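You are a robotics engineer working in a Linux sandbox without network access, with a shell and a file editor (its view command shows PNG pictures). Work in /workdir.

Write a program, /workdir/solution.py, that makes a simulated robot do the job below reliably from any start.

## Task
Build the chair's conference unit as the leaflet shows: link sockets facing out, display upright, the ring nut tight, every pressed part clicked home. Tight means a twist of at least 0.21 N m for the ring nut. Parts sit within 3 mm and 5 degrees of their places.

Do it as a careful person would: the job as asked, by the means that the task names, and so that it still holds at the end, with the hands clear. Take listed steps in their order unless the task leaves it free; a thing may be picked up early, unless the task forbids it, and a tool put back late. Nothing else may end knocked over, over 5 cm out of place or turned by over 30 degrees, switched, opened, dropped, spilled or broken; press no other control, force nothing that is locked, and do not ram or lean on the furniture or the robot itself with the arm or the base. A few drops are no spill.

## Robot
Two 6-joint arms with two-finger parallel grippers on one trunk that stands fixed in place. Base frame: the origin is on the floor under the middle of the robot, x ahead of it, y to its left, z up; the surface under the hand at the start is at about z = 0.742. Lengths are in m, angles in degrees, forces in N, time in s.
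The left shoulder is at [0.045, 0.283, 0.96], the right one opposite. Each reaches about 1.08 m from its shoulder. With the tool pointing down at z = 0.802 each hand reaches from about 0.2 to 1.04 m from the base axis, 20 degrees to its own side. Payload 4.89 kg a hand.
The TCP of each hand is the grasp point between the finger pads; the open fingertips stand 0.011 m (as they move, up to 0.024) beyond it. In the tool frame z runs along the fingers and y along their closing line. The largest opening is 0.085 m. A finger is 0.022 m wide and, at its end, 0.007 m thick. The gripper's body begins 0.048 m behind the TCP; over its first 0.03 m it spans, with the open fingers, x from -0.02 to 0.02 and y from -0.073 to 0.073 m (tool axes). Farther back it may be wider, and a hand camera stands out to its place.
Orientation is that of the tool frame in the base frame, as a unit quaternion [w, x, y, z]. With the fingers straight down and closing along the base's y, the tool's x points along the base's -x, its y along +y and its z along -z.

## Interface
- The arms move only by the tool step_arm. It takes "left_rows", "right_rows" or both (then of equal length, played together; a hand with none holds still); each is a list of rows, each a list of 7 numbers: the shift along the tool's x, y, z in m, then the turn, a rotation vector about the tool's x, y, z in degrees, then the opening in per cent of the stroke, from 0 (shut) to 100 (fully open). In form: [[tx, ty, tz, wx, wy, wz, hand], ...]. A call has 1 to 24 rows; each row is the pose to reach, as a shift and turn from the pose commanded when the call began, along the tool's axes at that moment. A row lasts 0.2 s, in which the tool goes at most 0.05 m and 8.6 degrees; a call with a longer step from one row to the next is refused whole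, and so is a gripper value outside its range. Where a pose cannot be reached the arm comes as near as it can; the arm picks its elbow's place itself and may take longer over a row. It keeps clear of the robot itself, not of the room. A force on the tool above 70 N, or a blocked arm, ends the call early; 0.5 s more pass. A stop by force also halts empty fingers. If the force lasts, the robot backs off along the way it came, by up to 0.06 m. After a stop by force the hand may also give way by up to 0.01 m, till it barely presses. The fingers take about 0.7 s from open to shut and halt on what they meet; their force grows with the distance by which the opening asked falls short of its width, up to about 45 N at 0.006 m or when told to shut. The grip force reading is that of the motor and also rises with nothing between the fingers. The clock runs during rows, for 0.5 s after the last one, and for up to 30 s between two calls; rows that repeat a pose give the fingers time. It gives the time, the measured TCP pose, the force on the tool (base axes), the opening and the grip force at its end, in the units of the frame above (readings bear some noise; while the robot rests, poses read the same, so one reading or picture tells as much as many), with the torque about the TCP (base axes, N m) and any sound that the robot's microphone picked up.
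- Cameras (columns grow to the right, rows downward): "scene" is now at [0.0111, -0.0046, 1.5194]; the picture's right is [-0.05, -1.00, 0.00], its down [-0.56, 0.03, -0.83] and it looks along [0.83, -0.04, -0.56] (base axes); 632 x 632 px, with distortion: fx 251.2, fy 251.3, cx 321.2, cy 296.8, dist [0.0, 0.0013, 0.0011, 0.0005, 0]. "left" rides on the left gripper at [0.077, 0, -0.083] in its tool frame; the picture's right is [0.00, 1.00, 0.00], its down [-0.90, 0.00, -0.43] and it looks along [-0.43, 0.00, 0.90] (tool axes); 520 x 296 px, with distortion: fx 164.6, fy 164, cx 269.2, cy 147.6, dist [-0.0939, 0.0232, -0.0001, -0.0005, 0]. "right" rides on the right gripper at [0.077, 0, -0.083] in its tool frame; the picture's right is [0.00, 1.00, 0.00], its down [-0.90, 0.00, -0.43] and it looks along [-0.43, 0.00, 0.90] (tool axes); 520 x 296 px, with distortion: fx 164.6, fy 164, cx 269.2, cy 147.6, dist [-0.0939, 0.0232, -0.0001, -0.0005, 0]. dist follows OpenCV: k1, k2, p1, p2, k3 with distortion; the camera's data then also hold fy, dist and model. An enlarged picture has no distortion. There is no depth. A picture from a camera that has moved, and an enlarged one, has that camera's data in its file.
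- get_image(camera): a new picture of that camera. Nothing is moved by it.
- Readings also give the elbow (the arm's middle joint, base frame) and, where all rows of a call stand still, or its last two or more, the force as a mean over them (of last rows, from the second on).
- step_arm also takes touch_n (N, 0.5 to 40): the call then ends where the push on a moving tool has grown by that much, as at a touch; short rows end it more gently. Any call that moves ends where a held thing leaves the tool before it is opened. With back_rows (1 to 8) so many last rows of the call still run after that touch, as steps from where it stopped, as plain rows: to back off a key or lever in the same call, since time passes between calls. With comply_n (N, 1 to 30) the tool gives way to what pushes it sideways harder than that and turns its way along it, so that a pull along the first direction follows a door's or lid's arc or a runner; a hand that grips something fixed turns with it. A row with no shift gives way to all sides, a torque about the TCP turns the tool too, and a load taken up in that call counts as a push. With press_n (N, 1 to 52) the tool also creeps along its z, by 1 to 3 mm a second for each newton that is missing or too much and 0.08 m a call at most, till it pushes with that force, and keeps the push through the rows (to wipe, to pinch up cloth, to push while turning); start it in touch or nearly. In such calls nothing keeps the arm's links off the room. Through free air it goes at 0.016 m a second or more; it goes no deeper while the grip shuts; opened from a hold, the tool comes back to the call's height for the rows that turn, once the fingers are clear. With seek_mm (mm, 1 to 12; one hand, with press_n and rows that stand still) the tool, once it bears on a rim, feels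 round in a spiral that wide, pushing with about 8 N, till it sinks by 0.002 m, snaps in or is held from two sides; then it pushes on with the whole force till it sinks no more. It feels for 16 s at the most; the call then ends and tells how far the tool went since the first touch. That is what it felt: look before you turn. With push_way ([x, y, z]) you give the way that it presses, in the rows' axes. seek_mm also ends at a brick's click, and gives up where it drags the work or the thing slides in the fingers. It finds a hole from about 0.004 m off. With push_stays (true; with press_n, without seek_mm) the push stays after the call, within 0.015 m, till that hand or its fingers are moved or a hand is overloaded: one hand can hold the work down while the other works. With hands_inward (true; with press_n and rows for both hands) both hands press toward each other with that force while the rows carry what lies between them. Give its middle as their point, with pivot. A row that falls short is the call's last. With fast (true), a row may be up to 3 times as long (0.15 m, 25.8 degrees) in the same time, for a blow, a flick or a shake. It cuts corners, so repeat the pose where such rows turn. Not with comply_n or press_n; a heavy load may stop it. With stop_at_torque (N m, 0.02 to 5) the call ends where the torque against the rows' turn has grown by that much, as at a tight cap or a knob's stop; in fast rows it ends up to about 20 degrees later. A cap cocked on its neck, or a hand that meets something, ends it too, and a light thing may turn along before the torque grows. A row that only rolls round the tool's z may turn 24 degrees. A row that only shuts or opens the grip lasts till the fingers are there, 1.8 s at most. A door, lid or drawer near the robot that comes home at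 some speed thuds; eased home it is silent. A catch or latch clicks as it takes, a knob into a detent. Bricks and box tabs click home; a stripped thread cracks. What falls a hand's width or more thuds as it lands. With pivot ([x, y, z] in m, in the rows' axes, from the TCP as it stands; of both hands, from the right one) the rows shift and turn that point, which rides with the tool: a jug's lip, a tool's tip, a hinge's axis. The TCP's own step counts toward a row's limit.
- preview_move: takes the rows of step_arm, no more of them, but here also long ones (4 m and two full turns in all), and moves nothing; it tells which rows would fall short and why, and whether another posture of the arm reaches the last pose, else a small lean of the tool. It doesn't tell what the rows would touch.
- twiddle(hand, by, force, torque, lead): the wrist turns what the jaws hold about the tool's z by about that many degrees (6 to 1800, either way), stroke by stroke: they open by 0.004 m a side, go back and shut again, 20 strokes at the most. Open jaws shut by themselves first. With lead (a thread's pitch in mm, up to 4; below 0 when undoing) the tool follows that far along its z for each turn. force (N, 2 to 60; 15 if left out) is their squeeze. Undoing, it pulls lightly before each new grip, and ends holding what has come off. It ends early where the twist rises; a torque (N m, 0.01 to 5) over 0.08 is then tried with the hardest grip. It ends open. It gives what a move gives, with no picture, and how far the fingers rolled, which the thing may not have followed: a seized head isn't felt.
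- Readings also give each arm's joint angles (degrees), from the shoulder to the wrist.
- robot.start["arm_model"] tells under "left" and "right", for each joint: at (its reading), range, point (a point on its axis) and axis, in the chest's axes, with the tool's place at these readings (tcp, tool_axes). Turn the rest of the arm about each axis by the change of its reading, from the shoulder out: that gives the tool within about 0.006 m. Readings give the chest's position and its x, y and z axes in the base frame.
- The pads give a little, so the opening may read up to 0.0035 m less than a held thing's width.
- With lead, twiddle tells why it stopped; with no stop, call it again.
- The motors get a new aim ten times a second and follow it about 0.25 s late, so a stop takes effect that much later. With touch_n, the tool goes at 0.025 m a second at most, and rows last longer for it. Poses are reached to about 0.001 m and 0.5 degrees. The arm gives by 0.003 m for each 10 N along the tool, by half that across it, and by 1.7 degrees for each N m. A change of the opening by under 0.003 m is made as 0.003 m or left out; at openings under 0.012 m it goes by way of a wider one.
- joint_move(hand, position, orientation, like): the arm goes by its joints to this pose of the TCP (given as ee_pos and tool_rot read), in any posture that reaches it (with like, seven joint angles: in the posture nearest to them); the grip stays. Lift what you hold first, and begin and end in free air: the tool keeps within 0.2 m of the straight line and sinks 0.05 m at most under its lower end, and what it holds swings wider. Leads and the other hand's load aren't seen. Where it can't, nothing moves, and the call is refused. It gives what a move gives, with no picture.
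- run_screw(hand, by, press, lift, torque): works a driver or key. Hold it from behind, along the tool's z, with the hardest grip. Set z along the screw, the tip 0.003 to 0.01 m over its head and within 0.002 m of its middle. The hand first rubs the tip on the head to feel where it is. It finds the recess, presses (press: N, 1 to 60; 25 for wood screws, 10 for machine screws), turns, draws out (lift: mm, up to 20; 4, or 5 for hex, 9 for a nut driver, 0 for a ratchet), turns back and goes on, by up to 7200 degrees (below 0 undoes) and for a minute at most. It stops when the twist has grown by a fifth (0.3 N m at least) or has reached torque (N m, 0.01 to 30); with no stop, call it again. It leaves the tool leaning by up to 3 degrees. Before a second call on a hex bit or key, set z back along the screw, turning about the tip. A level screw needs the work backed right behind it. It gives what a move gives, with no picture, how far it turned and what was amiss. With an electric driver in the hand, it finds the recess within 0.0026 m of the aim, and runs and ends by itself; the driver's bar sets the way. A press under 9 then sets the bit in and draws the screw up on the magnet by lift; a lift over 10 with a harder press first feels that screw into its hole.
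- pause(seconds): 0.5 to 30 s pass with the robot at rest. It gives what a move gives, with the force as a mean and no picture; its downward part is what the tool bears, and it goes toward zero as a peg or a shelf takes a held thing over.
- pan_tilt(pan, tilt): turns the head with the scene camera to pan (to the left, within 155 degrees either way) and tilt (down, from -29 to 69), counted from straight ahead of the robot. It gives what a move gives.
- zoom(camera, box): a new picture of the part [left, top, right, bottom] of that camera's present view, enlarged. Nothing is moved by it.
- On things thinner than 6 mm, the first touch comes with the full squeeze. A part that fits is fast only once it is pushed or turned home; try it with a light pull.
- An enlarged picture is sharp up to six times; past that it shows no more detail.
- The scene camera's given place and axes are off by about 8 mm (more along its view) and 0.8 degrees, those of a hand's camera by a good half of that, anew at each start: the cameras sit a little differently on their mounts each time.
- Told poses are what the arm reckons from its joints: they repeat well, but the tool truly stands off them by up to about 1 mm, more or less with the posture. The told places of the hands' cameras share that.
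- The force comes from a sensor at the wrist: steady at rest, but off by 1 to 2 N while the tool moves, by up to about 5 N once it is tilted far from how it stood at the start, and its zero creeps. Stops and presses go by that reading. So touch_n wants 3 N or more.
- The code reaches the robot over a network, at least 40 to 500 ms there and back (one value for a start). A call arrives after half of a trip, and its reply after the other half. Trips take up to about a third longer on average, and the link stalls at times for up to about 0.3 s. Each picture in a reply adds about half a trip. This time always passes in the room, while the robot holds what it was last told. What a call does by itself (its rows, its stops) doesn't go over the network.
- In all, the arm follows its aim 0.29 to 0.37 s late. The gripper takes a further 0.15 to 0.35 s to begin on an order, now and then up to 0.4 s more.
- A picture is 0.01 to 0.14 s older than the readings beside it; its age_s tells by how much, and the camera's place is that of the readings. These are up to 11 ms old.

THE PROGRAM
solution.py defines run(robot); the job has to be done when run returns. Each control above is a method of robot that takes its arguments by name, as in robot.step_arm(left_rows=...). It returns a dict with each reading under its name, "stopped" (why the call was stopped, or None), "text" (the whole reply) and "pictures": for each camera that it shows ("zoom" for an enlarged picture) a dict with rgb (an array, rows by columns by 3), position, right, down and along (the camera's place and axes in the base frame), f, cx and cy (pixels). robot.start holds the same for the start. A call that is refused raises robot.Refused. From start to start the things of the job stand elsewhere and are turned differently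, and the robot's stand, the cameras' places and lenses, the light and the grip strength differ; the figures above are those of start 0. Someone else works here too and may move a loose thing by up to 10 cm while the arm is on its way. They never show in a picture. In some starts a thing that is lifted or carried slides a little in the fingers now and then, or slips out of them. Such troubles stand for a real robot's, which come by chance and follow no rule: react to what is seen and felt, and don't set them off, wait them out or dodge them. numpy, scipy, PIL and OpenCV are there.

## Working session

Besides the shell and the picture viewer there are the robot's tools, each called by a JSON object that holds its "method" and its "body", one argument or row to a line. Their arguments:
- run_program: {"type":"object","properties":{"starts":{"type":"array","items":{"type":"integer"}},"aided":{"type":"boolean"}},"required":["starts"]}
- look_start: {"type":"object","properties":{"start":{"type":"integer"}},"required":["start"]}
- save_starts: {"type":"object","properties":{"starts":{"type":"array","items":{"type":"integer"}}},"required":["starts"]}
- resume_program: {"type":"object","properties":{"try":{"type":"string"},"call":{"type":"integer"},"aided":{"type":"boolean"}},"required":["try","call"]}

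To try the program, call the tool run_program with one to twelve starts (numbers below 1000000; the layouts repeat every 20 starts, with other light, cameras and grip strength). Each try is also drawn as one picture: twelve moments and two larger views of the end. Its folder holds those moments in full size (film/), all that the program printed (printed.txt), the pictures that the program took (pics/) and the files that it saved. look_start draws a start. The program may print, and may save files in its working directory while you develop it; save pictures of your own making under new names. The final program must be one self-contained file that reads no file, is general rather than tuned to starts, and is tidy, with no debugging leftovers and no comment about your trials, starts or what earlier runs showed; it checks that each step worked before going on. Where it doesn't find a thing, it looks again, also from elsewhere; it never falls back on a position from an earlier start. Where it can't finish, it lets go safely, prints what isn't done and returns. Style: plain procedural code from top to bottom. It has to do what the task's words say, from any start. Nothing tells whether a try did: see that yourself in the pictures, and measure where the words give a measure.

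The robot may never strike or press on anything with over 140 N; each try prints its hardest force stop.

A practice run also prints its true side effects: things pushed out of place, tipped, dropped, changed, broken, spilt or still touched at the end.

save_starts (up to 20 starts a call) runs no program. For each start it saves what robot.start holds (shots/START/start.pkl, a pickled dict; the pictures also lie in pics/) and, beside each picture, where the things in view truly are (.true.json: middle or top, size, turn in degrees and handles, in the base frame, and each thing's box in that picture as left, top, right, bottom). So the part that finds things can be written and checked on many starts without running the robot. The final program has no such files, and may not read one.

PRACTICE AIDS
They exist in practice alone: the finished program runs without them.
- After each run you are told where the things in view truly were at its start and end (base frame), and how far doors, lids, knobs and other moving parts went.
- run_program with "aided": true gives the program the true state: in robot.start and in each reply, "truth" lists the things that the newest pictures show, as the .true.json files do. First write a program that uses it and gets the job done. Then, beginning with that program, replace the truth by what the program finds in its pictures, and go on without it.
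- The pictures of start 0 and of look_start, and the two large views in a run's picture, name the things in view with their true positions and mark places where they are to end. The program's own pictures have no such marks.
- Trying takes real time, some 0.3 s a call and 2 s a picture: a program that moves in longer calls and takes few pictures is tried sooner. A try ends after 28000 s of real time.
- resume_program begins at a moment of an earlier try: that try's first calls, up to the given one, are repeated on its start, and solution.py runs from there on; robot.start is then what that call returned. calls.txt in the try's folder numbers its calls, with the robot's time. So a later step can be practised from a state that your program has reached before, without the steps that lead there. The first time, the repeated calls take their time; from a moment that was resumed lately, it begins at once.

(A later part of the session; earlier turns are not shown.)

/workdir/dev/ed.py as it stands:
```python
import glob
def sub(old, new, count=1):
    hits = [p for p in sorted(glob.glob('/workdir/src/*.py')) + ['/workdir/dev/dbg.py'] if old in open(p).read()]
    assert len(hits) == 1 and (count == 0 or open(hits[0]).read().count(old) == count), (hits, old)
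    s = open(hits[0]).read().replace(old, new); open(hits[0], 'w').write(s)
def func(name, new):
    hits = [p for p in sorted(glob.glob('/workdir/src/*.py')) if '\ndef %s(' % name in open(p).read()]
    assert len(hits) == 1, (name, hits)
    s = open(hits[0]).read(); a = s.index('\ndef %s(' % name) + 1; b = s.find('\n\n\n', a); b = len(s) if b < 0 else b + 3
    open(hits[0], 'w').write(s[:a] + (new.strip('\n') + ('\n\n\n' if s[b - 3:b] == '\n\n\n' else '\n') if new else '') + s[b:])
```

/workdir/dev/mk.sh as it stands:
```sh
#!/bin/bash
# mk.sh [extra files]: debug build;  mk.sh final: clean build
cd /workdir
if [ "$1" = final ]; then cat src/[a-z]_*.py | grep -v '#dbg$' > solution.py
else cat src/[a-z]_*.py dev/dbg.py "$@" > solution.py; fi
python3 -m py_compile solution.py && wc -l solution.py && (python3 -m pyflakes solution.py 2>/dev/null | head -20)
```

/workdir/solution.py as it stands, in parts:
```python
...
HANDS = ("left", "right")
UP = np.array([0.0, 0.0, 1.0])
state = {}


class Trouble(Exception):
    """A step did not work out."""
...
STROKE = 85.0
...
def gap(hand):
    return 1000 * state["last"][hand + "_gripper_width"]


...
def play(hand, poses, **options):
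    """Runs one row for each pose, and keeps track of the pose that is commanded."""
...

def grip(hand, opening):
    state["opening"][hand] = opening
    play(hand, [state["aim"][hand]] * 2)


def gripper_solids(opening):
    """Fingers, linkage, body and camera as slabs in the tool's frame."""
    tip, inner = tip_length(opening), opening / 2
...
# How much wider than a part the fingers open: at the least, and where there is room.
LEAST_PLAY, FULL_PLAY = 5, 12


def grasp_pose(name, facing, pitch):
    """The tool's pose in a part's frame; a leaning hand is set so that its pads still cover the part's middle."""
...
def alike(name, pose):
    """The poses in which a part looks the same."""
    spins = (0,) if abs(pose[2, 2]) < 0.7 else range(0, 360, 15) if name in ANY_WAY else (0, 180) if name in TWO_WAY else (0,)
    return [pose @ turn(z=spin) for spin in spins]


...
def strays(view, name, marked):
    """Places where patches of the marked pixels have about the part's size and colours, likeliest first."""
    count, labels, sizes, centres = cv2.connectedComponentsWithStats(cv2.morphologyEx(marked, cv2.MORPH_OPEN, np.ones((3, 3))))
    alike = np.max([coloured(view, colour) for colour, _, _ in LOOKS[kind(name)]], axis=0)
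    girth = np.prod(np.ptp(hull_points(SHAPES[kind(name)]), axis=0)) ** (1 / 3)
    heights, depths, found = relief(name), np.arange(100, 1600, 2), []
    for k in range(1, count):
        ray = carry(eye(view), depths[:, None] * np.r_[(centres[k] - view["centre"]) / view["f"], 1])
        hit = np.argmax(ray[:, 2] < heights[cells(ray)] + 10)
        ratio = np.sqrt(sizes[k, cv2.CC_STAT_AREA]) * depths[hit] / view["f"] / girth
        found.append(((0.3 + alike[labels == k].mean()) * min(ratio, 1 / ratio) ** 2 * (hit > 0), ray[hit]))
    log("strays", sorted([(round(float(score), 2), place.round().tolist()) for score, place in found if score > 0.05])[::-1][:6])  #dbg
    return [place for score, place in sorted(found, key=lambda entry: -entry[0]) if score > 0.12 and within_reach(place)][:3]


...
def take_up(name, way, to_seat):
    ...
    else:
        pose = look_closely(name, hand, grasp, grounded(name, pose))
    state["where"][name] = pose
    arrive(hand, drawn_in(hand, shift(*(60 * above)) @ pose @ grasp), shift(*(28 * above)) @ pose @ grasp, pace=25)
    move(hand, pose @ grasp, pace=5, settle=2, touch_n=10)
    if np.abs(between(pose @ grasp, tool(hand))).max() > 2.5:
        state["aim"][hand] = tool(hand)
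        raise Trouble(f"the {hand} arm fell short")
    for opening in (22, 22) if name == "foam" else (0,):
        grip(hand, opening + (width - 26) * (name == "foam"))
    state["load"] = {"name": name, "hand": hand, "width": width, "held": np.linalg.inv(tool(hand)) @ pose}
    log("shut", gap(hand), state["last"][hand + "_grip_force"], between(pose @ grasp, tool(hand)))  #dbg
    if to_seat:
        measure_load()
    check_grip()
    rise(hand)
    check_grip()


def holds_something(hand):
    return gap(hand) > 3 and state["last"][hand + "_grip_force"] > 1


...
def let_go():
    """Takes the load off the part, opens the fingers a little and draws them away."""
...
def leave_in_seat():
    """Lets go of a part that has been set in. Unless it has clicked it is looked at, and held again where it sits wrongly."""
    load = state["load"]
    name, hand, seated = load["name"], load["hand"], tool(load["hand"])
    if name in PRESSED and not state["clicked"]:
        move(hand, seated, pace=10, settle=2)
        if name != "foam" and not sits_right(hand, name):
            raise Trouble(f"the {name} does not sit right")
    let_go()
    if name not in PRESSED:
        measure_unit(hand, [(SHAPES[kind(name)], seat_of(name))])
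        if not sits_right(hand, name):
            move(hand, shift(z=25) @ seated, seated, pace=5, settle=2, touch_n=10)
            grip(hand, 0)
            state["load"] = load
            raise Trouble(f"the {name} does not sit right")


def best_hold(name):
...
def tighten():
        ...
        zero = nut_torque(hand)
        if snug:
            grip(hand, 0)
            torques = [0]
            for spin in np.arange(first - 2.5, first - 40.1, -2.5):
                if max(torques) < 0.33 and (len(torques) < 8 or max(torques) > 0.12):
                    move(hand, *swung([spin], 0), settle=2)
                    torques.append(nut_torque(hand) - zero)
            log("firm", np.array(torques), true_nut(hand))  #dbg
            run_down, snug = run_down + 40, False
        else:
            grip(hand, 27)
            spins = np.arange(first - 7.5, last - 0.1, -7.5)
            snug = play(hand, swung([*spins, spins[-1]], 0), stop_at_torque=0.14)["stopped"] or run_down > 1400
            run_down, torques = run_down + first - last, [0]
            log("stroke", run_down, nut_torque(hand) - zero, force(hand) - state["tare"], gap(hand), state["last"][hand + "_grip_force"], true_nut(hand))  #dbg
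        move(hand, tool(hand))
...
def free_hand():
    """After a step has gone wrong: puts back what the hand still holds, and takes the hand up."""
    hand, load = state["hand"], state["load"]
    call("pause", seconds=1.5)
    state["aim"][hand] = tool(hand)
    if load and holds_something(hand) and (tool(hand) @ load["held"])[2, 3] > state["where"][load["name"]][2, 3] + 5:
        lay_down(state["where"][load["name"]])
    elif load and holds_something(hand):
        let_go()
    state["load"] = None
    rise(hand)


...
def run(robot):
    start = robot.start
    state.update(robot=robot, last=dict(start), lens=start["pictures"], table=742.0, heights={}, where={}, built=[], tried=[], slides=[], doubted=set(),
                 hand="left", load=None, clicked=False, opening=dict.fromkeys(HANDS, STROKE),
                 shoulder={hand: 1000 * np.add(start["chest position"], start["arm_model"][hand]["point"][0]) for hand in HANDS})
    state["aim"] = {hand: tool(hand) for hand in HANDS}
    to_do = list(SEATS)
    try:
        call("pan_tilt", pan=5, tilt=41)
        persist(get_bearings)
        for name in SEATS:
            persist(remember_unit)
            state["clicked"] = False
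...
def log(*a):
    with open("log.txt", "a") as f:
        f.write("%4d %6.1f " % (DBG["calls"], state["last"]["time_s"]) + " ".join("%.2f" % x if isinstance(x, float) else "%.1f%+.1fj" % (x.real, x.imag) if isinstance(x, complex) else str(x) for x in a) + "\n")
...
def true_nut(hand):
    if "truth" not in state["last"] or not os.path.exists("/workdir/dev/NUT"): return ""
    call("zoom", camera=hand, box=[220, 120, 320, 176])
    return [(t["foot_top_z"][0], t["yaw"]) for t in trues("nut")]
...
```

View /workdir/runs/024_start105/film.png

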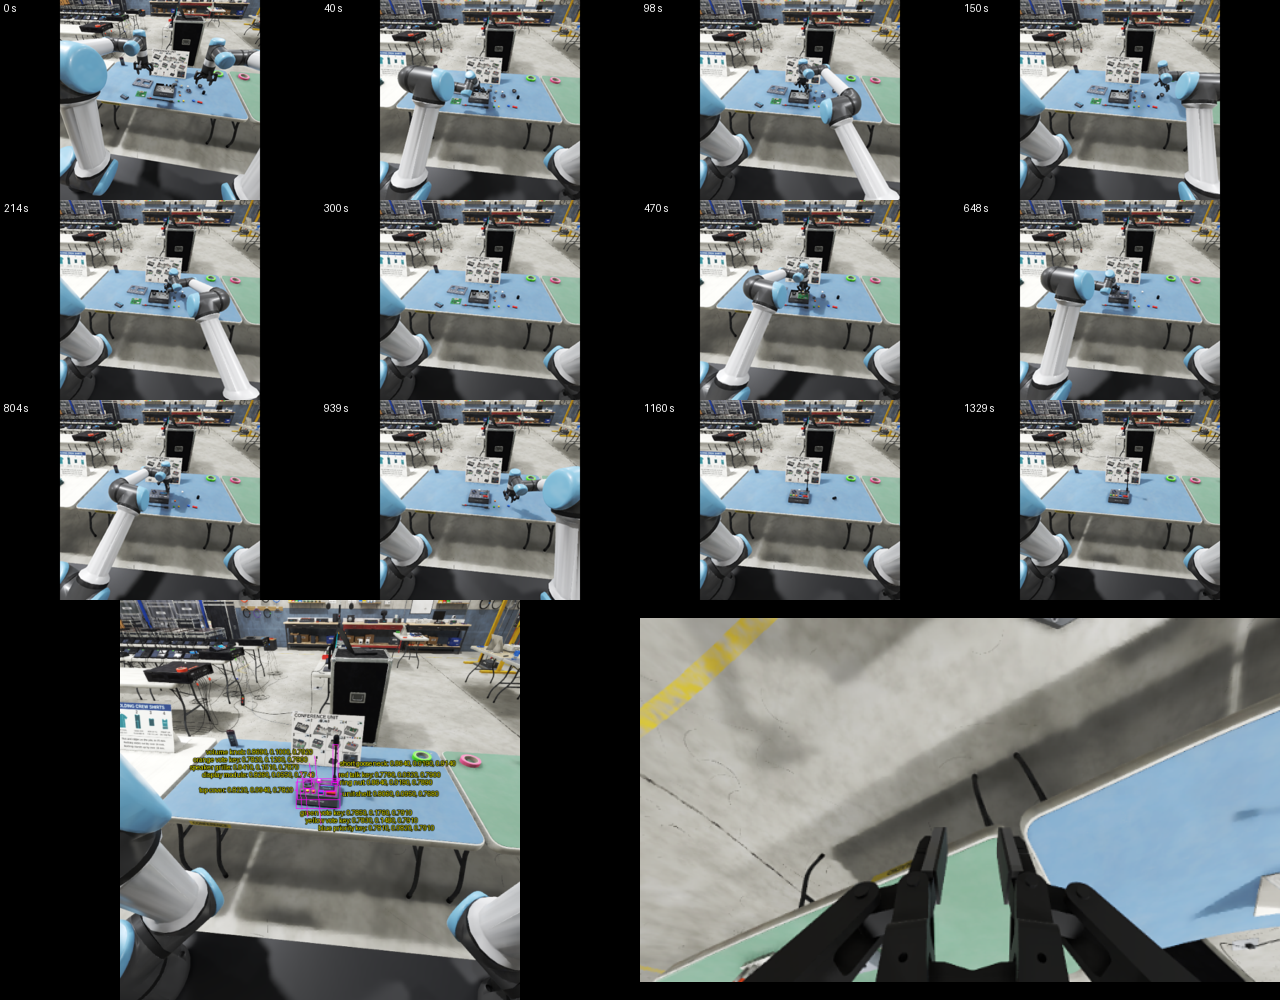

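```bash
cd /workdir; ls runs/024_start105/film | tail -5; ls runs/024_start105 | grep -v pkl; for s in 103 104 105; do echo == $s; grep -B5 "TROUBLE.*not rightly" runs/024_start$s/log.txt | cut -c1-160; done; grep -h "firm" runs/024_*/log.txt | cut -c1-150; du -sh runs; df -h . | tail -1
```

```text
07_648s.png
08_804s.png
09_939s.png
10_1160s.png
11_1329s.png
calls.txt
film
film.png
log.txt
pics
printed.txt
solution.py
== 103
 101  173.5 SEATED ballast [ 0.57 -0.39 -0.39  0.38  0.14  0.02] 0.56 T-
 104  178.2 TAKE socket 1 right 4 20 20 5.45
 106  182.5 seen [-0.85  0.   -0.   -0.   -0.   -0.26] 0.87 T-
 109  189.0 shut 0.00 33.90 [-0.25 -0.19 -0.21  0.25 -0.06  0.27]
 109  189.0 grip 0.00 33.90
 109  189.0 TROUBLE the socket 1 is not rightly in the fingers
== 104
  50   85.6 THINGS missing [] {'shell': (873, 143, -82), 'cover': (966, 406, -90), 'leaflet': (1030, 45, -86), 'board': (752, 337, -109), 'gooseneck': (682, -1,
  53   95.2 TAKE driver right 7 35 35 8.10
  55   99.1 seen [-0.8   0.88  0.    0.    0.   -0.  ] 0.85 T-
  58  105.1 shut 0.00 37.50 [ 0.6   0.2   0.53  0.36 -0.02  0.01]
  58  105.1 grip 0.00 37.50
  58  105.1 TROUBLE the driver is not rightly in the fingers
== 105
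  52  104.0 THINGS missing [] {'shell': (822, 94, -92), 'cover': (905, 347, -98), 'leaflet': (1099, 84, -92), 'board': (736, 320, -89), 'gooseneck': (670, -13, 
  54  112.9 TAKE driver right 4 20 20 2.97
  56  117.3 seen [-0.55  0.64  0.    0.    0.   -0.  ] 0.90 T-
  59  124.5 shut 0.00 30.30 [ 0.03 -0.21 -0.33 -0.11 -0.04  0.02]
  59  124.5 grip 0.00 30.30
  59  124.5 TROUBLE the driver is not rightly in the fingers
--
 594 1135.3 SLIP [ 824.6 -298.5  780.3] stopped in row 2 (right hand): the held thing left the tool; the commanded pose is now the measured one 23.50
 594 1135.3 shut 23.50 1.70 [-0.25 -0.44  0.47  0.25  0.04  0.06]
 595 1135.3 gripped [-0.08 -0.12  0.33  0.03  0.75 -0.  ] 0.85 slide 0.30 0.03 T-
 596 1139.6 ! heard: thud None
 596 1139.6 grip 22.10 0.00
 596 1139.6 TROUBLE the foam is not rightly in the fingers
 338  585.3 firm [0.   0.08 0.08 0.22 0.18 0.27 0.26 0.22 0.18 0.06 0.22 0.35] 
 396  670.7 firm [0.   0.34] 
 358  591.6 firm [0.   0.24 0.38] 
 448  816.4 firm [0.   0.28 0.37] 
 363  584.3 firm [0.   0.2  0.33] 
 432  842.9 firm [0.   0.29 0.35] 
 397  679.9 firm [0.   0.38] 
 349  586.3 firm [0.   0.12 0.06 0.19 0.32 0.35] 
7.6G	runs
/dev/vda        252G  9.2G   72G  12% /
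```

```bash
cd /workdir; for d in runs/01[5-7]_* runs/020_* runs/024_*; do n=$(grep -n "TAKE foam" $d/log.txt | head -1 | cut -d: -f1); [ -n "$n" ] && echo "$d $(sed -n "$n,$((n+12))p" $d/log.txt | grep -E "SLIP|shut|thud|in hand|TROUBLE" | sed -E 's/SLIP.*one /SLIP /; s/\[[^]]*\]//g; s/^ *[0-9]+ +[0-9.]+ //; s/ T.*//' | tr '\n' '|' | cut -c1-170)"; done; sed -n '590,597p' runs/024_start105/calls.txt | cut -c1-250
```

```text
runs/015_start0 SLIP 23.20|shut 23.20 3.00 |in hand  0.57 | slid  0.59|
runs/015_start43 SLIP 26.00|shut 26.00 0.10 |in hand  0.76 | slid  0.76|
runs/015_start52 shut 22.80 2.70 |in hand  0.71 | slid  0.75|TROUBLE the right arm fell short|
runs/017_start61 shut 23.20 3.10 |in hand  0.65|
runs/017_start62 SLIP 22.40|shut 22.40 3.20 |in hand  0.53|
runs/017_start64 shut 22.10 2.60 |in hand  0.76|
runs/017_start65 shut 22.00 3.30 |in hand  0.53|
runs/017_start66 shut 22.90 3.40 |in hand  0.63|
runs/017_start69 shut 22.20 4.60 |in hand  0.55|
runs/017_start72 SLIP 23.20|shut 23.20 4.80 |SLIP 22.50|TROUBLE the right arm was stopped: stopped in row 2 (right hand): the held thing left the tool; the commanded pose is now the measu
runs/017_start75 shut 21.20 4.20 |in hand  0.66|
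runs/020_start68 shut 23.20 3.00 |in hand  0.73 slide 0.12 0.18|
runs/020_start70 SLIP 25.20|shut 22.00 4.10 |in hand  1.00 slide 0.22 0.17|
runs/020_start71 shut 22.00 4.60 |in hand  0.82 slide 0.20 0.07|
runs/020_start72 SLIP 22.70|shut 22.70 3.40 |in hand  0.82 slide 0.21 0.05|
runs/020_start80 shut 22.90 2.40 |in hand  0.62 slide 0.39 0.20|
runs/020_start86 shut 22.40 2.60 |in hand  0.88 slide 0.66 0.19|
runs/024_start100 shut 22.40 2.30 |in hand  0.93 slide 1.17 0.34|
runs/024_start101 shut 21.60 4.40 |in hand  0.70 slide 0.31 0.15|
runs/024_start102 shut 22.10 3.40 |in hand  0.87 slide 0.71 0.01|
runs/024_start103 shut 22.50 3.60 |in hand  0.88 slide 0.64 0.12|
runs/024_start104 shut 22.40 3.30 |in hand  0.88 slide 0.14 0.12|
runs/024_start105 SLIP 23.50|shut 23.50 1.70 |! heard: thud None|TROUBLE the foam is not rightly in the fingers|
runs/024_start106 shut 22.80 3.00 |in hand  0.79 slide 0.43 0.02|
runs/024_start107 shut 22.90 2.80 |in hand  0.85 slide 0.42 0.11|
590 1127.1 s zoom
591 1129.5 s step_arm
592 1132.0 s step_arm
593 1134.4 s step_arm
594 1135.3 s step_arm
595 1135.7 s zoom
596 1139.6 s step_arm
597 1140.0 s zoomgrep: runs/017_start78/log.txt: No such file or directory
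```

```bash
cd /workdir; for s in 103 104 105; do grep "THINGS" runs/024_start$s/log.txt | head -2 | grep -oE "'(driver|socket 1|socket 2)': \([^)]*\)" | tr '\n' ' '; echo; done; n=$(grep -n "TAKE foam" runs/024_start105/log.txt | head -1 | cut -d: -f1); sed -n "$n,\$p" runs/024_start105/log.txt | cut -c1-150; grep -A22 "NUT" runs/024_start100/log.txt | grep -E "NUT|stroke|firm|!" | cut -c1-170
```

```text
'driver': (1036, -268, -89) 'socket 2': (939, -246, -108) 'socket 1': (962, -325, -126) 'socket 2': (939, -246, -108) 'socket 1': (933, -382, -130) 
'driver': (959, -251, -89) 'socket 2': (926, -171, -115) 'socket 1': (920, -114, -80) 'driver': (923, -345, -89) 'socket 2': (926, -171, -115) 'socket 1': (920, -114, -82) 
'driver': (922, -272, -89) 'socket 2': (990, -25, -41) 'socket 1': (896, -73, -121) 'driver': (865, -343, -89) 'socket 2': (990, -25, -41) 'socket 1': (896, -73, -121) 
 588 1121.2 TAKE foam right 5 25 25 3.38
 590 1126.8 seen [-0.94  0.16  0.   -0.    0.   -0.  ] 0.88 T-
 594 1135.3 !  stopped in row 2 (right hand): the held thing left the tool; the commanded pose is now the measured one
 594 1135.3 SLIP [ 824.6 -298.5  780.3] stopped in row 2 (right hand): the held thing left the tool; the commanded pose is now the measured one 23.50
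 594 1135.3 shut 23.50 1.70 [-0.25 -0.44  0.47  0.25  0.04  0.06]
 595 1135.3 gripped [-0.08 -0.12  0.33  0.03  0.75 -0.  ] 0.85 slide 0.30 0.03 T-
 596 1139.6 ! heard: thud None
 596 1139.6 grip 22.10 0.00
 596 1139.6 TROUBLE the foam is not rightly in the fingers
 597 1139.6 TRUTH []
 607 1147.2 trace scene [ 0.    0.8   0.    0.    0.   -0.12] 0.83
 607 1147.2 THINGS missing [] {'shell': (823, 94, -92), 'leaflet': (1099, 84, -92), 'foam': (808, -265, -89)} [('leaflet', 0.95, 0.88), ('foam', 1.0, 
 616 1183.3 ROUND foam [ 808.54 -265.37  762.8 ] 41.00
 616 1183.3 lies [(90, 755, 0.89, 90), (90, 755, 0.45, -13), (0, 742, 0.28, -47), (0, 742, 0.28, -48)]
 616 1183.3 INSPECT foam [ 808.54 -265.37  762.8 ] [ 818.55 -258.61  755.18] 89.93 0.89 []
 616 1183.3 TAKE foam right 2 30 47 4.33
 623 1204.9 shut 21.60 4.20 [ 0.16  0.55  0.12  0.19 -0.09  0.15]
 626 1215.9   push [-0.36 -0.28 30.43] [0. 0. 0.] [ 0.25  0.2  -0.3 ]
 627 1217.3   push [-0.26 -0.28 27.43] [-0.3  0.   0.5] [0.26 0.28 0.3 ]
 628 1218.7   push [ 0.44 -0.28 25.53] [-0.2 -0.8  0.4] [-0.36  0.37 -0.  ]
 629 1220.1   push [-0.36 -0.48 23.33] [0.3 0.  0.4] [ 0.31  0.66 -0.04]
 630 1221.5   push [ 0.54 -0.28 21.13] [ 0.   0.5 -0.3] [-0.48  0.6  -0.08]
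 631 1222.8   push [-0.46 -0.38 18.13] [-0.1 -0.1 -0.2] [0.36 0.79 0.4 ]
 632 1224.2   push [ 0.64  0.82 16.33] [ 0.2 -0.5 -0.6] [-0.61 -0.3  -0.28]
 633 1225.5   push [-0.36 -0.18 13.33] [ 0.6 -0.1  0. ] [0.2  0.5  0.08]
 634 1226.9   push [-0.16  0.02 11.23] [ 0.   0.  -0.3] [ 0.11  0.36 -0.22]
 635 1228.2   push [-0.16  0.12  7.93] [-0.5  0.   0.1] [0.16 0.25 0.56]
 636 1229.6   push [-0.16 -0.18  6.13] [-0.1 -0.2  0.5] [ 0.21  0.52 -0.  ]
 637 1231.0   push [-0.26 -0.28  4.13] [-0.2 -0.3  0. ] [ 0.36  0.67 -0.2 ]
 638 1232.3   push [-0.46 -0.18  1.23] [-0.1 -0.7  0.3] [0.64 0.66 0.3 ]
 639 1233.7   push [-0.16 -0.08  0.13] [-0.2 -0.4  2.7] [ 0.47  0.61 -0.88]
 640 1235.1   push [ 0.14 -0.48 -0.97] [ 0.2 -1.2  2.4] [ 0.12  0.91 -1.1 ]
 641 1236.4   push [ 0.24 -0.98 -2.17] [ 0.2 -1.   2.8] [ 0.07  1.11 -1.34]
 642 1237.8   push [ 0.34 -0.98 -2.17] [-1.9  0.2  9.1] [ 0.02  0.86 -2.62]
 654 1268.4 ROUND foam [ 645.   -225.    765.15] 41.00
 654 1268.4 lies [(0, 743, 1.0, 107), (0, 743, 1.0, 107), (90, 755, 0.28, -53), (90, 755, 0.27, -65)]
 654 1268.4 INSPECT foam [ 645.   -225.    765.15] [ 647.8  -228.19  763.46] 0.01 1.00 []
 654 1268.4 TAKE foam right 4 20 20 3.78
 657 1278.7 seen [ 0.05  1.07 -0.   -0.    0.   -0.  ] 0.92 T-
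 661 1287.6 shut 22.50 2.70 [-0.17  0.15 -0.32  0.36 -0.03 -0.02]
 662 1287.6 gripped [-0.39 -0.75  0.71  0.12  0.17 -0.  ] 0.69 slide 0.37 0.12 T-
 665 1295.8 in hand [ 0.26 -0.17  0.76  0.14  0.03 -0.  ] 0.70 slide 0.59 0.14 T-
 666 1295.8 unit [-0.45  0.04 -0.12  0.01 -0.05  0.15] 0.89
 667 1295.8 head [-0.38  0.1   0.04 -0.   -0.   -0.  ] 0.69
 669 1301.8   push [-0.45  0.28 30.67] [ 0.1 -0.2  0.1] [ 0.45 -0.28  0.83]
 670 1303.1   push [-0.15  0.08 27.17] [ 0.3 -0.6  0.3] [ 0.29 -0.16  0.33]
 671 1304.5   push [ 0.45  0.28 23.37] [0.9 0.4 0.3] [-0.27 -0.38  0.13]
 672 1305.8   push [ 0.45  0.58 19.07] [ 1.4 -0.5  0.1] [-0.4  -0.77  0.43]
 673 1307.2   push [ 0.55  0.28 15.07] [1.  0.1 0. ] [-0.63 -0.64  0.43]
 674 1308.6   push [-0.05  0.28 11.67] [2.8 0.3 1.3] [-0.2  -0.72 -0.17]
 675 1309.9   push [0.35 0.28 7.47] [ 0.5 -0.1  0.4] [ 0.1  -0.65  0.03]
 676 1311.2   push [0.35 0.18 3.47] [ 0.5 -0.2  0.1] [-0.   -0.63  0.03]
 677 1312.6   push [ 0.35 -0.32  1.47] [0.6 1.7 3.4] [-0.11 -0.19 -1.97]
 678 1314.0 ! heard: snap None
 678 1314.0   push [0.15 0.18 0.67] [0.8 1.1 7.4] [ 0.24 -0.26 -5.01]
 678 1314.0 peck 0 0.67 
 678 1314.0   push [0.15 0.18 0.67] [0.8 1.1 7.4] [ 0.24 -0.26 -5.01]
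 272  428.0 NUT right 100 -20 0.00
 278  442.5 stroke 120 0.03 [ 0.1 -0.2  0. ] 29.40 16.80 
 283  457.1 stroke 240 0.02 [-0.5 -0.3 -2.6] 30.10 17.90 
 288  471.1 stroke 360 0.01 [ 0.2 -0.1  0. ] 30.10 17.10 
 293  484.4 stroke 480 0.01 [-0.2  0.4  0.2] 30.10 17.10 
 298  497.7 stroke 600 0.04 [-0.9 -3.6 -0.2] 30.10 17.10 
 303  511.5 stroke 720 0.04 [-0.5 -2.5  0.2] 30.10 17.60 
 308  525.0 stroke 840 0.03 [-1.5 -2.8  0.8] 30.10 17.90 
 313  538.3 stroke 960 0.05 [ 0.1 -2.7  0.1] 30.10 17.30 
 318  552.3 stroke 1080 0.08 [ 0.1  0.  -0.8] 30.10 17.80 
 323  563.6 !  stopped in row 3 (right hand): the torque grew by the amount asked; the commanded pose is now the measured one
 323  563.6 stroke 1200 -0.02 [-0.2  0.8 -0.4] 30.10 17.50 
 338  585.3 firm [0.   0.08 0.08 0.22 0.18 0.27 0.26 0.22 0.18 0.06 0.22 0.35] 
```

```bash
cd /workdir; ls dev/NUT 2>&1; for d in runs/01[2-9]_* runs/02*; do [ -f $d/log.txt ] || continue; l=$(grep -E " (stroke|firm) " $d/log.txt | grep -B1 firm | sed -E 's/^ *[0-9]+ +[0-9.]+ //; s/ +/ /g' | tr '\n' '|' | cut -c1-230); [ -n "$l" ] && echo "${d:5} $(grep -m1 -o "NUT.*" $d/log.txt) $l"; done
```

```text
ls: cannot access 'dev/NUT': No such file or directory
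014_start42 NUT left 60 -60 5.00 stroke 1080 -0.10 [ 0.2 -0.3 0.3] 29.10 18.20 [(0.784, -38.0)]|firm [0. 0.31 0.34] [(0.784, -42.0)]|
015_start0 NUT right 100 -20 0.00 stroke 1080 0.03 [-0.4 0. 0.8] 29.90 18.10 |firm [0. 0.21 0.32 0.38] |
015_start43 NUT right 90 -20 15.00 stroke 110 -0.00 [-0.9 -1.1 5.3] 25.20 2.80 |firm [0. 0.35] |
015_start45 NUT left 40 -80 5.00 stroke 1200 -0.17 [-0.6 0.1 0.8] 28.90 17.40 |firm [0. 0.23 0.34] |
015_start52 NUT left 40 -50 25.00 stroke 1170 -0.07 [-0.6 -0.6 2.1] 29.00 18.80 |firm [0. 0.24 0.37] |
017_start61 NUT right 80 -10 15.00 stroke 1170 -0.11 [ 0.3 -0.4 -0.1] 28.80 18.70 |firm [0. 0.37] |
017_start62 NUT left 50 -70 5.00 stroke 1080 0.01 [-0.2 -0.4 0.1] 28.70 16.80 |firm [0. 0.2 0.31 0.36] |
017_start64 NUT left 30 -80 15.00 stroke 1210 -0.23 [ 0.7 -1.3 -0.5] 29.20 19.70 |firm [ 0. 0.12 0.17 -0.02 0.19 0.28 0.32 0.4 ] |
017_start65 NUT left 40 -80 5.00 stroke 1080 0.12 [-0.9 0.1 -0.1] 30.00 19.00 |firm [0. 0.22 0.24 0.32 0.23 0.2 0.15 0.1 0.22 0.36] |
017_start66 NUT right 100 -20 5.00 stroke 1200 -0.21 [-0.7 -0.5 0.6] 29.10 20.90 |firm [0. 0.34] |
017_start69 NUT right 100 -10 15.00 stroke 1210 -0.18 [ 0.4 -1.1 0.2] 29.30 16.40 |firm [0. 0.25 0.32 0.25 0.21 0.09 0.15 0.31 0.4 ] |
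017_start71 NUT left 20 -70 15.00 stroke 1170 -0.16 [ 0.9 -0.5 0.1] 29.20 19.30 |firm [0. 0.24 0.31 0.35] |
017_start72 NUT left 40 -50 25.00 stroke 1170 0.04 [ 1.4 -2.3 0.3] 29.30 18.00 |firm [0. 0.35] |
017_start75 NUT left 40 -70 15.00 stroke 1210 -0.19 [ 0.1 -1.2 0. ] 28.80 19.90 |firm [0. 0.09 0.2 0.35] |
019_start67 NUT left 60 -60 0.00 stroke 1080 0.02 [ 0.3 -0.4 -0.6] 28.80 17.60 |firm [0. 0.22 0.28 0.34] |
019_start73 NUT right 70 -20 20.00 stroke 1170 -0.08 [ 0.7 -0.5 -0.3] 29.30 17.90 |firm [0. 0.29 0.24 0.17 0.04 0.1 0.3 0.4 ] |
019_start74 NUT right 90 -30 10.00 stroke 1080 -0.01 [-1.2 -0.9 -0.1] 29.20 18.20 |firm [0. 0.22 0.33 0.44] |
019_start77 NUT left 60 -60 0.00 stroke 1200 -0.29 [0. 0.2 0.5] 29.30 20.80 |firm [0. 0.22 0.2 0.12 0.1 0.25 0.3 0.35] |
019_start78 NUT left 40 -80 5.00 stroke 1200 -0.18 [-0.2 -0.1 0.2] 28.80 18.50 |firm [0. 0.25 0.16 0.12 0.08 0.2 0.33] |
019_start79 NUT right 70 -30 25.00 stroke 1200 -0.18 [ 1.3 -0.3 -0.7] 29.30 18.90 |firm [0. 0.37] |
019_start82 NUT left 50 -60 0.00 stroke 1210 -0.14 [-0.1 0.4 -0.1] 28.80 19.40 |firm [0. 0.19 0.26 0.33] |
020_start68 NUT left 10 -90 30.00 stroke 100 -0.02 [-1.6 -0.6 0.3] 29.30 16.60 |firm [0. 0.01 0.02 0.01 0.02 0.04 0.04 0.06] |stroke 240 0.02 [-2. -1.9 0. ] 30.00 16.60 |firm [ 0. 0.01 0. -0.01 -0.01 -0.04 -0.02 0.02] |stroke 380 -0.03 [-2.5 -1.4 0. ] 29.50 16.10 
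020_start70 NUT right 100 -20 0.00 stroke 1200 -0.28 [ 0.1 0.1 -0.1] 29.30 19.20 |firm [0. 0.07 0.24 0.34] |
020_start71 NUT left 30 -80 20.00 stroke 1210 0.01 [-0.4 -1.3 0.2] 29.20 19.70 |firm [ 0. 0.18 0.08 -0.04 0.04 0.32 0.33] |
020_start72 NUT left 40 -50 25.00 stroke 1170 -0.13 [ 1. -3. 0.4] 28.80 18.20 |firm [0. 0.29 0.32 0.27 0.06 0.19 0.32 0.42] |
020_start80 NUT right 100 -20 0.00 stroke 1200 -0.06 [ 0.6 -0.9 -0.3] 29.60 19.20 |firm [0. 0.27 0.34] |
020_start86 NUT right 100 -20 5.00 stroke 1200 -0.22 [-0.4 0.1 0.5] 29.30 17.30 |firm [0. 0.24 0.21 0.18 0.02 0.16 0.27 0.3 0.39] |
021_start25 NUT left 40 -80 5.00 stroke 1200 -0.13 [-0.1 -0.4 0.2] 28.90 15.70 |firm [ 0. 0.17 0.28 0.29 0.23 0.14 0.06 -0.01 0.14 0.36] |
022_start30 NUT right 90 -30 0.00 stroke 1200 -0.12 [-0.7 0. -0.2] 30.00 16.90 |firm [0. 0.3 0.32 0.42] |
022_start32 NUT right 70 10 40.00 stroke 1140 -0.06 [ 1.2 -0.5 0.2] 29.30 19.10 |firm [0. 0.23 0.26 0.14 0.03 0.19 0.29 0.36] |
022_start33 NUT right 60 -20 25.00 stroke 1200 -0.20 [-0.4 -0.8 -0.4] 29.20 17.30 |firm [0. 0.36] |
022_start38 NUT left 40 -80 5.00 stroke 1200 -0.19 [-0.6 0.2 -0.7] 29.30 16.70 |firm [0. 0.31 0.25 0.2 0.15 0.09 0.11 0.26 0.39] |
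023_start23 NUT right 90 -20 15.00 stroke 1210 -0.16 [ 0.1 -0.2 -0.8] 28.80 17.60 |firm [0. 0.29 0.36] |
023_start28 NUT left 10 -90 30.00 stroke 1200 -0.10 [ 0.2 -0.5 -0.3] 28.80 19.10 |firm [0. 0.12 0.16 0.42] |
023_start39 NUT right 70 -30 25.00 stroke 1200 -0.17 [1.1 2.2 0.7] 29.20 20.50 |firm [0. 0.41] |
024_start100 NUT right 100 -20 0.00 stroke 1200 -0.02 [-0.2 0.8 -0.4] 30.10 17.50 |firm [0. 0.08 0.08 0.22 0.18 0.27 0.26 0.22 0.18 0.06 0.22 0.35] |
024_start101 NUT right 80 -10 15.00 stroke 1170 -0.10 [0.1 1.1 0.4] 28.90 18.90 |firm [0. 0.34] |
024_start102 NUT left 50 -60 0.00 stroke 1210 -0.09 [ 0. 0.2 -0.1] 29.60 17.70 |firm [0. 0.24 0.38] |
024_start103 NUT right 90 -20 15.00 stroke 1210 -0.09 [ 1.7 -1.1 0. ] 30.00 21.40 |firm [0. 0.28 0.37] |
024_start104 NUT left 20 -80 15.00 stroke 1200 -0.21 [ 0. -1.5 -0.3] 29.20 17.60 |firm [0. 0.2 0.33] |
024_start105 NUT left 50 -70 5.00 stroke 1080 -0.15 [ 0.5 -0.3 0.9] 29.20 18.00 |firm [0. 0.29 0.35] |
024_start106 NUT right 100 -20 20.00 stroke 1200 -0.23 [ 0.7 -1.8 0.6] 29.30 18.80 |firm [0. 0.38] |
024_start107 NUT left 60 -60 0.00 stroke 1200 -0.18 [-1.1 -0.7 1. ] 28.80 18.00 |firm [0. 0.12 0.06 0.19 0.32 0.35] |
```

```bash
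cd /workdir; grep -B4 -A8 " NUT " runs/015_start43/log.txt | cut -c1-200; grep -E " (stroke|firm|NUT) |!" runs/020_start68/log.txt | grep -A40 NUT | cut -c1-170 | head -34; grep -h "SEATED nut" runs/02*/log.txt | cut -c1-90
```

```text
 234  391.8   push [0.57 0.25 3.29] [ 1.   1.8 11.1] [-0.43 -0.13 -6.99]
 234  391.8 peck 0 3.29 
 238  396.9 unit [-0.08 -0.41  0.03 -0.04 -0.01 -0.12] 0.86
 239  396.9 SEATED nut [ 0.15 -0.52  4.73 -0.02  0.76 -0.  ] 0.82 T[0.5 0.6 2.8] top 2.7 yaw 0
 239  396.9 NUT right 90 -20 15.00
 241  400.3 unit [ 0.25  0.15 -0.24 -0.04 -0.02  0.03] 0.84
 245  411.9 stroke 110 0.04 [ 1.3 -0.5  3.6] 29.60 18.40 
 250  425.9 stroke 220 0.01 [ 2.1 -0.6  4.2] 29.20 17.20 
 255  438.5 stroke 330 0.02 [-2.1 -1.5  2.5] 30.00 18.80 
 260  450.9 stroke 440 -0.04 [0.6 0.2 0.9] 28.80 19.40 
 265  463.5 stroke 550 0.04 [ 1.1 -0.5  2.6] 30.00 18.10 
 270  475.8 stroke 660 0.03 [1.4 0.1 3.2] 28.80 19.30 
 275  489.2 stroke 770 0.02 [0.5 0.1 3.4] 30.00 18.40 
--
 307  563.0 TROUBLE the right arm was stopped: stopped in row 3 (right hand): the held thing left the tool; the commanded pose is now the measured one
 308  563.0 TRUTH [('shell', [0.85, 0.062, 0.768], [0.742, 0.795], -99.0), ('ballast', [0.837, 0.115, 0.759], [0.748, 0.77], -99.0), ('board', [0.844, 0.022, 0.764], [0.755, 0.773], -99.0), ('socket',
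 319  571.2 again: unit [-0.09  1.08  0.   -0.   -0.    0.05] 0.87
 319  571.2 THINGS missing [] {'shell': (866, 59, -99), 'leaflet': (1164, 82, -90), 'gooseneck': (643, -123, -20), 'foam': (752, -381, -89), 'red key': (639, -315, -64), 'blue key': (734, -221, -81), 
 319  571.2 NUT right 90 -20 15.00
 322  581.9 unit [ 0.03 -0.9   1.37 -0.04  0.01 -0.05] 0.88
 326  589.7 !  stopped in row 2 (right hand): the torque grew by the amount asked; the commanded pose is now the measured one
 326  589.7 stroke 110 -0.00 [-0.9 -1.1  5.3] 25.20 2.80 
 329  594.5 off aim [ 0.74 -0.21  3.28 -0.1  -0.06 -0.54]
 332  599.1 firm [0.   0.35] 
 335  604.2 TAKE knob right 0 25
 337  608.3 seen [-2.68 -1.72  0.    0.    0.   -0.  ] 0.81 T[ 0.8 -0.7 -0.1] top -0.1 yaw 0
 340  614.4 shut 19.60 51.70 [-0.04 -0.43 -0.89  0.09 -0.18 -0.14]
 252  384.2 NUT left 10 -90 30.00
 258  397.5 !  stopped in row 13 (left hand): the torque grew by the amount asked; the commanded pose is now the measured one
 258  397.5 stroke 100 -0.02 [-1.6 -0.6  0.3] 29.30 16.60 
 269  415.1 firm [0.   0.01 0.02 0.01 0.02 0.04 0.04 0.06] 
 274  423.8 !  stopped in row 9 (left hand): the torque grew by the amount asked; the commanded pose is now the measured one
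 274  423.8 stroke 240 0.02 [-2.  -1.9  0. ] 30.00 16.60 
 285  440.5 firm [ 0.    0.01  0.   -0.01 -0.01 -0.04 -0.02  0.02] 
 290  449.4 !  stopped in row 9 (left hand): the torque grew by the amount asked; the commanded pose is now the measured one
 290  449.4 stroke 380 -0.03 [-2.5 -1.4  0. ] 29.50 16.10 
 301  466.4 firm [ 0.    0.01 -0.03 -0.02 -0.   -0.01  0.03  0.02] 
 306  475.4 !  stopped in row 9 (left hand): the torque grew by the amount asked; the commanded pose is now the measured one
 306  475.4 stroke 520 0.01 [-1.4 -1.4  0.4] 29.30 17.90 
 317  492.0 firm [ 0.    0.01 -0.06  0.06  0.06  0.01  0.01  0.03] 
 322  501.1 !  stopped in row 11 (left hand): the torque grew by the amount asked; the commanded pose is now the measured one
 322  501.1 stroke 660 0.10 [-1.5 -1.9 -0.1] 30.00 17.30 
 333  518.2 firm [ 0.   -0.   -0.03 -0.    0.02 -0.05  0.01  0.03] 
 338  528.8 !  stopped in row 14 (left hand): the torque grew by the amount asked; the commanded pose is now the measured one
 338  528.8 stroke 800 -0.00 [-2.9 -2.1  0. ] 29.50 16.50 
 349  546.3 firm [ 0.    0.03  0.03  0.02  0.02  0.03  0.01 -0.01] 
 354  555.6 !  stopped in row 11 (left hand): the torque grew by the amount asked; the commanded pose is now the measured one
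 354  555.6 stroke 940 0.05 [-0.3 -1.7  0.4] 30.00 16.60 
 365  572.8 firm [ 0.    0.01  0.02 -0.    0.05  0.04  0.05  0.02] 
 370  582.5 !  stopped in row 13 (left hand): the torque grew by the amount asked; the commanded pose is now the measured one
 370  582.5 stroke 1080 0.01 [-3.3 -0.7  0.6] 29.50 17.00 
 381  600.0 firm [ 0.    0.01  0.01  0.04  0.04 -0.04  0.02  0.04] 
 386  608.7 !  stopped in row 9 (left hand): the torque grew by the amount asked; the commanded pose is now the measured one
 386  608.7 stroke 1220 0.02 [-1.4 -1.4  0.4] 29.30 17.40 
 397  625.3 firm [ 0.   -0.    0.03  0.01  0.01 -0.02  0.01  0.02] 
 402  634.9 !  stopped in row 12 (left hand): the torque grew by the amount asked; the commanded pose is now the measured one
 402  634.9 stroke 1360 0.04 [-1.9 -1.2  0.6] 29.50 16.70 
 413  651.7 firm [ 0.   -0.    0.02  0.04  0.04  0.01  0.04  0.01] 
 418  662.2 !  stopped in row 12 (left hand): the torque grew by the amount asked; the commanded pose is now the measured one
 418  662.2 stroke 1500 0.04 [-1.1 -2.8  0.2] 29.30 16.60 
 429  679.2 firm [0.   0.06 0.04 0.02 0.02 0.04 0.08 0.01] 
 252  384.2 SEATED nut [0.56 0.21 4.28 0.79 0.07 0.  ] 0.70 T[0.5 0.2 3.3] top 3.2 yaw 0
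 279  466.8 SEATED nut [-0.39 -0.32  4.21  0.45  1.17  0.  ] 0.89 T[ 0.5 -1.1  4.3] top 4.
 326  521.5 SEATED nut [ 0.02  0.61  4.58  1.22 -0.27  0.  ] 0.76 T[0.7 1.2 4.8] top 4.7 y
 418  848.1 SEATED nut [ 0.07 -0.37  4.93 -0.58  0.77  0.  ] 0.68 T[ 0.9 -0.2  4.1] top 3.
 349  649.3 SEATED nut [-0.3   0.36  4.02 -0.39 -0.46 -0.  ] 0.80 T[ 0.1 -0.4  2.6] top 2.
 255  370.0 SEATED nut [ 0.03  0.06  4.94 -0.63 -0.43 -0.  ] 0.78 T[-0.3 -0.3  3.5] top 3.
 417  855.0 SEATED nut [-0.43 -0.57  5.04  0.32 -1.03 -0.  ] 0.79 T[-0.4 -1.1  3.9] top 3.
 398  642.8 SEATED nut [-0.15  0.07  5.03 -1.    0.58  0.  ] 0.75 T[0.6 1.2 3.1] top 3.1 y
 545  978.9 SEATED nut [ 0.55 -0.31  4.87 -0.45  0.21  0.  ] 0.72 T[0.4 0.5 3.7] top 3.7 y
 504  910.8 SEATED nut [ 0.   -0.04  4.8   0.13  1.    0.  ] 0.81 T[-0.2  0.5  4.7] top 4.
 395  667.2 SEATED nut [ 0.05 -0.01  4.63  1.14  0.7   0.01] 0.80 T[ 0.2 -0.1  3.4] top 3.
 557 1014.4 SEATED nut [ 0.07 -0.03  4.3   0.28  1.12  0.  ] 0.77 T[-0.1 -0.9  4.2] top 4.
 722 1591.4 SEATED nut [0.55 0.42 4.24 0.86 0.02 0.  ] 0.74 T[1.  1.  4.3] top 4.2 yaw 0
 662 1260.1 SEATED nut [ 0.47 -0.48  4.7  -0.54 -0.15  0.  ] 0.73 T[-0.1  0.2  3.2] top 3.
 272  428.0 SEATED nut [-0.13 -0.07  4.81 -0.6  -0.85 -0.  ] 0.82 T-
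 325  511.6 SEATED nut [ 0.06 -0.05  4.17 -0.19 -0.26 -0.  ] 0.76 T-
 296  442.4 SEATED nut [-0.06  0.46  4.35  1.57 -0.59  0.  ] 0.77 T-
 386  661.7 SEATED nut [-0.51 -0.06  4.39 -0.4   1.4   0.  ] 0.71 T-
 296  434.2 SEATED nut [ 0.04  0.08  4.31  1.06 -0.5   0.  ] 0.67 T-
 380  700.0 SEATED nut [-0.12  0.11  4.52  1.31 -0.36  0.  ] 0.81 T-
 341  539.6 SEATED nut [ 0.1   0.46  4.5  -0.23 -0.34 -0.  ] 0.81 T-
 289  439.9 SEATED nut [ 0.06  0.47  4.23  1.04 -0.33 -0.  ] 0.83 T-
```

```bash
cd /workdir; grep -E " (stroke|firm|NUT|TAKE|TROUBLE) " runs/020_start68/log.txt | grep -A60 NUT | cut -c1-170 | sed -n '22,34p'; grep -h " NUT " runs/0*/log.txt | awk '{print $7}' | sort -n | uniq -c | tr '\n' ' '; for d in runs/022_start32 runs/023_start28; do grep -E " (stroke|firm|NUT) " $d/log.txt | awk '{printf "%s %s %s|", $3,$4,$5}'; echo; done
```

```text
 418  662.2 stroke 1500 0.04 [-1.1 -2.8  0.2] 29.30 16.60 
 429  679.2 firm [0.   0.06 0.04 0.02 0.02 0.04 0.08 0.01] 
 434  687.9 stroke 1640 -0.02 [-1.  -0.9  0.2] 29.30 16.10 
 443  701.8 firm [0.   0.03 0.23 0.2  0.31 0.52] 
 446  706.7 TAKE knob left 7 35 35 8.23
 465  735.1 TAKE red key left 3 15 15 2.18
 483  763.7 TAKE blue key right 3 15 15 3.78
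 502  798.0 TAKE orange key right 3 15 15 1.92
 520  824.1 TAKE yellow key left 0 0 0 2.19
 528  844.0 TROUBLE the yellow key is not rightly in the fingers
 550  884.7 TAKE yellow key left 1 5 5 2.33
 571  924.9 TAKE green key left 1 5 5 0.35
 589  952.2 TAKE gooseneck left 0 50 40 9.47
     10 0.00      10 5.00       1 10.00      11 15.00       3 20.00       6 25.00       2 30.00       1 40.00 NUT right 70|stroke 60 0.05|stroke 120 0.01|stroke 180 0.04|stroke 240 0.05|stroke 300 0.04|stroke 360 0.03|stroke 420 -0.06|stroke 480 0.06|stroke 540 0.06|stroke 600 0.03|stroke 660 0.03|stroke 720 0.05|stroke 780 0.03|stroke 840 0.00|stroke 900 0.03|stroke 960 0.04|stroke 1020 0.08|stroke 1080 0.11|stroke 1140 -0.06|firm [0. 0.23|
NUT left 10|stroke 100 0.11|stroke 200 0.06|stroke 300 0.08|stroke 400 0.10|stroke 500 0.14|stroke 600 0.12|stroke 700 0.03|stroke 800 0.08|stroke 900 0.08|stroke 1000 0.12|stroke 1100 0.11|stroke 1200 -0.10|firm [0. 0.12|
```

```bash
cd /workdir; python3 - <<'EOF'
exec(open('dev/ed.py').read())
func('grip', '''def grip(hand, opening):
    """Drives the fingers to an opening, and again where a stop has halted them on the way."""
    state["opening"][hand] = opening
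    for _ in range(3):
        if not play(hand, [state["aim"][hand]] * 2)["stopped"]:
            break
''')
sub('''    for opening in (22, 22) if name == "foam" else (0,):
        grip(hand, opening + (width - 26) * (name == "foam"))
''', '''    for opening in [width - FOAM_SQUEEZE] * 2 if name == "foam" else [0]:
        grip(hand, opening)
''')
sub('''LEAST_PLAY, FULL_PLAY = 5, 12
''', '''LEAST_PLAY, FULL_PLAY = 5, 12
# The foam is squeezed only by this much, so that its bore stays open.
FOAM_SQUEEZE = 4
''')
sub('''    elif load and holds_something(hand):
        let_go()
''', '''    elif load and holds_something(hand):
        let_go()
    elif holds_something(hand):
        grip(hand, min(gap(hand) + FULL_PLAY, STROKE))
''')
sub('''            grip(hand, 0)
            torques = [0]
''', '''            grip(hand, 0)
            if abs(gap(hand) - 29) > 3.6:
                raise Trouble("the nut is not rightly in the fingers")
            torques = [0]
''')
sub('''log("firm", np.array(torques), true_nut(hand))''', '''log("firm", np.array(torques), gap(hand))''')
EOF
bash dev/mk.sh final; python3 - <<'EOF'
import ast, re
src = open('/workdir/solution.py').read()
tree = ast.parse(src)
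names = [n.name for n in tree.body if isinstance(n, ast.FunctionDef)] + [t.id for n in tree.body if isinstance(n, ast.Assign) for t in ast.walk(n.targets[0]) if isinstance(t, ast.Name)]
print('unused', [n for n in names if len(re.findall(r'\b%s\b' % n, src)) < 2], 'dupes', {n for n in names if names.count(n) > 1})
print('colours unused', [c for c in re.findall(r'^    "(\w+)": \(\(', src, re.M) if src.count('"%s"' % c) < 2])
print('state keys', {k: src.count('state["%s"]' % k) for k in set(re.findall(r'state\["([\w ]+)"\]', src))})
print('longest', sorted(map(len, src.splitlines()))[-8:])
import symtable, builtins
def walk(t):
    for s in t.get_symbols():
        if t.get_type() != 'module' and s.is_global() and s.get_name() not in names + ['np', 'cv2', 'Rotation', 'least_squares', 'suppress', 'Trouble'] and not hasattr(builtins, s.get_name()): print('undefined', t.get_name(), s.get_name())
    for c in t.get_children(): walk(c)
walk(symtable.symtable(src, 's', 'exec'))
for f in tree.body:
    if isinstance(f, ast.FunctionDef):
        stored = {n.id for n in ast.walk(f) if isinstance(n, ast.Name) and isinstance(n.ctx, ast.Store)} | {a.arg for a in f.args.args}
        loaded = {n.id for n in ast.walk(f) if isinstance(n, ast.Name) and isinstance(n.ctx, ast.Load)}
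        if stored - loaded - {'_'}: print('unused local', f.name, stored - loaded - {'_'})
        if stored & set(names): print('shadows', f.name, stored & set(names))
EOF
grep -n "dbg\|log(\|overlay\|truth\|open(" solution.py; grep -n -B1 -A1 -Pzo "\n\n\n\n" solution.py | wc -c; grep -n "^# ---" solution.py
```

```text
1797 solution.py
unused ['run'] dupes set()
colours unused []
state keys {'clicked': 9, 'lens': 3, 'portrait': 4, 'overview': 3, 'robot': 2, 'aim': 18, 'tare': 2, 'opening': 7, 'hand': 6, 'mount': 4, 'built': 5, 'load': 16, 'slides': 2, 'table': 13, 'shoulder': 9, 'last': 7, 'doubted': 3, 'where': 35, 'heights': 4, 'tried': 2}
longest [130, 131, 132, 133, 133, 133, 139, 152]
shadows flanks {'eye'}
shadows edges {'eye'}
shadows in_sight {'eye'}
shadows strays {'alike'}
0
22:# ---------------------------------------------------------------- poses
80:# ---------------------------------------------------------------- the parts
204:# ---------------------------------------------------------------- outlines of solids
338:# ---------------------------------------------------------------- the arms
516:# ---------------------------------------------------------------- pictures and fitting
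706:# ---------------------------------------------------------------- finding things on the mat
856:# ---------------------------------------------------------------- looking at the work
1034:# ---------------------------------------------------------------- choosing hand and grasp
1223:# ---------------------------------------------------------------- seeking a part that is lost or has fallen
1421:# ---------------------------------------------------------------- taking, setting and pressing
1644:# ---------------------------------------------------------------- the ring nut
1713:# ---------------------------------------------------------------- the job
```

```bash
cd /workdir; python3 - <<'EOF'
import re, glob
exec(open('dev/ed.py').read())
s = open('src/c_model.py').read()
s = re.sub(r'\beye\b', 'camera', s)
open('src/c_model.py', 'w').write(s)
sub('''    alike = np.max([coloured''', '''    matching = np.max([coloured''')
sub('''(0.3 + alike[labels == k].mean())''', '''(0.3 + matching[labels == k].mean())''')
sub('''state = {}
''', '''# What is known so far: "last" readings, each hand's "aim", "where" the things are, what is "built", the "load" in hand.
state = {}
''')
sub('''    state.update(robot=robot, last=dict(start), lens=start["pictures"], table=742.0, heights={}, where={}, built=[], tried=[], slides=[], doubted=set(),
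                 hand="left", load=None, clicked=False, opening=dict.fromkeys(HANDS, STROKE),
''', '''    state.update(robot=robot, last=dict(start), lens=start["pictures"], table=742.0, heights={}, where={}, built=[],
                 tried=[], slides=[], doubted=set(), hand="left", load=None, clicked=False, opening=dict.fromkeys(HANDS, STROKE),
''')
files = sorted(glob.glob('src/[a-z]_*.py'))
for f in files:
    t = open(f).read().strip('\n')
    open(f, 'w').write(t + ('\n' if f == files[-1] else '\n\n\n'))
EOF
bash dev/mk.sh final; grep -n "np.camera" solution.py; python3 - <<'EOF'
import re
s = open('/workdir/solution.py').read()
print(len(re.findall(r'\n\n\n\n', s)), [m for m in re.findall(r'[^\n]\n\n?(?:def |# ---)[^\n]*', s)])
EOF
bash dev/mk.sh
```

```text
1798 solution.py
0 ['s\n\ndef shift(x=0.0, y=0.0, z=0.0):', 's\n\ndef box(x, y, wide, deep, corner=0.0):', 'g\n\ndef raw_pixels(hand, points):', 'k\n\ndef unit_solids():', 'n\n\ndef nearer_hand(place):', 'g\n\ndef look_closely(name, hand, grasp, pose):', 't\n\ndef nut_stroke():']
1884 solution.py
```

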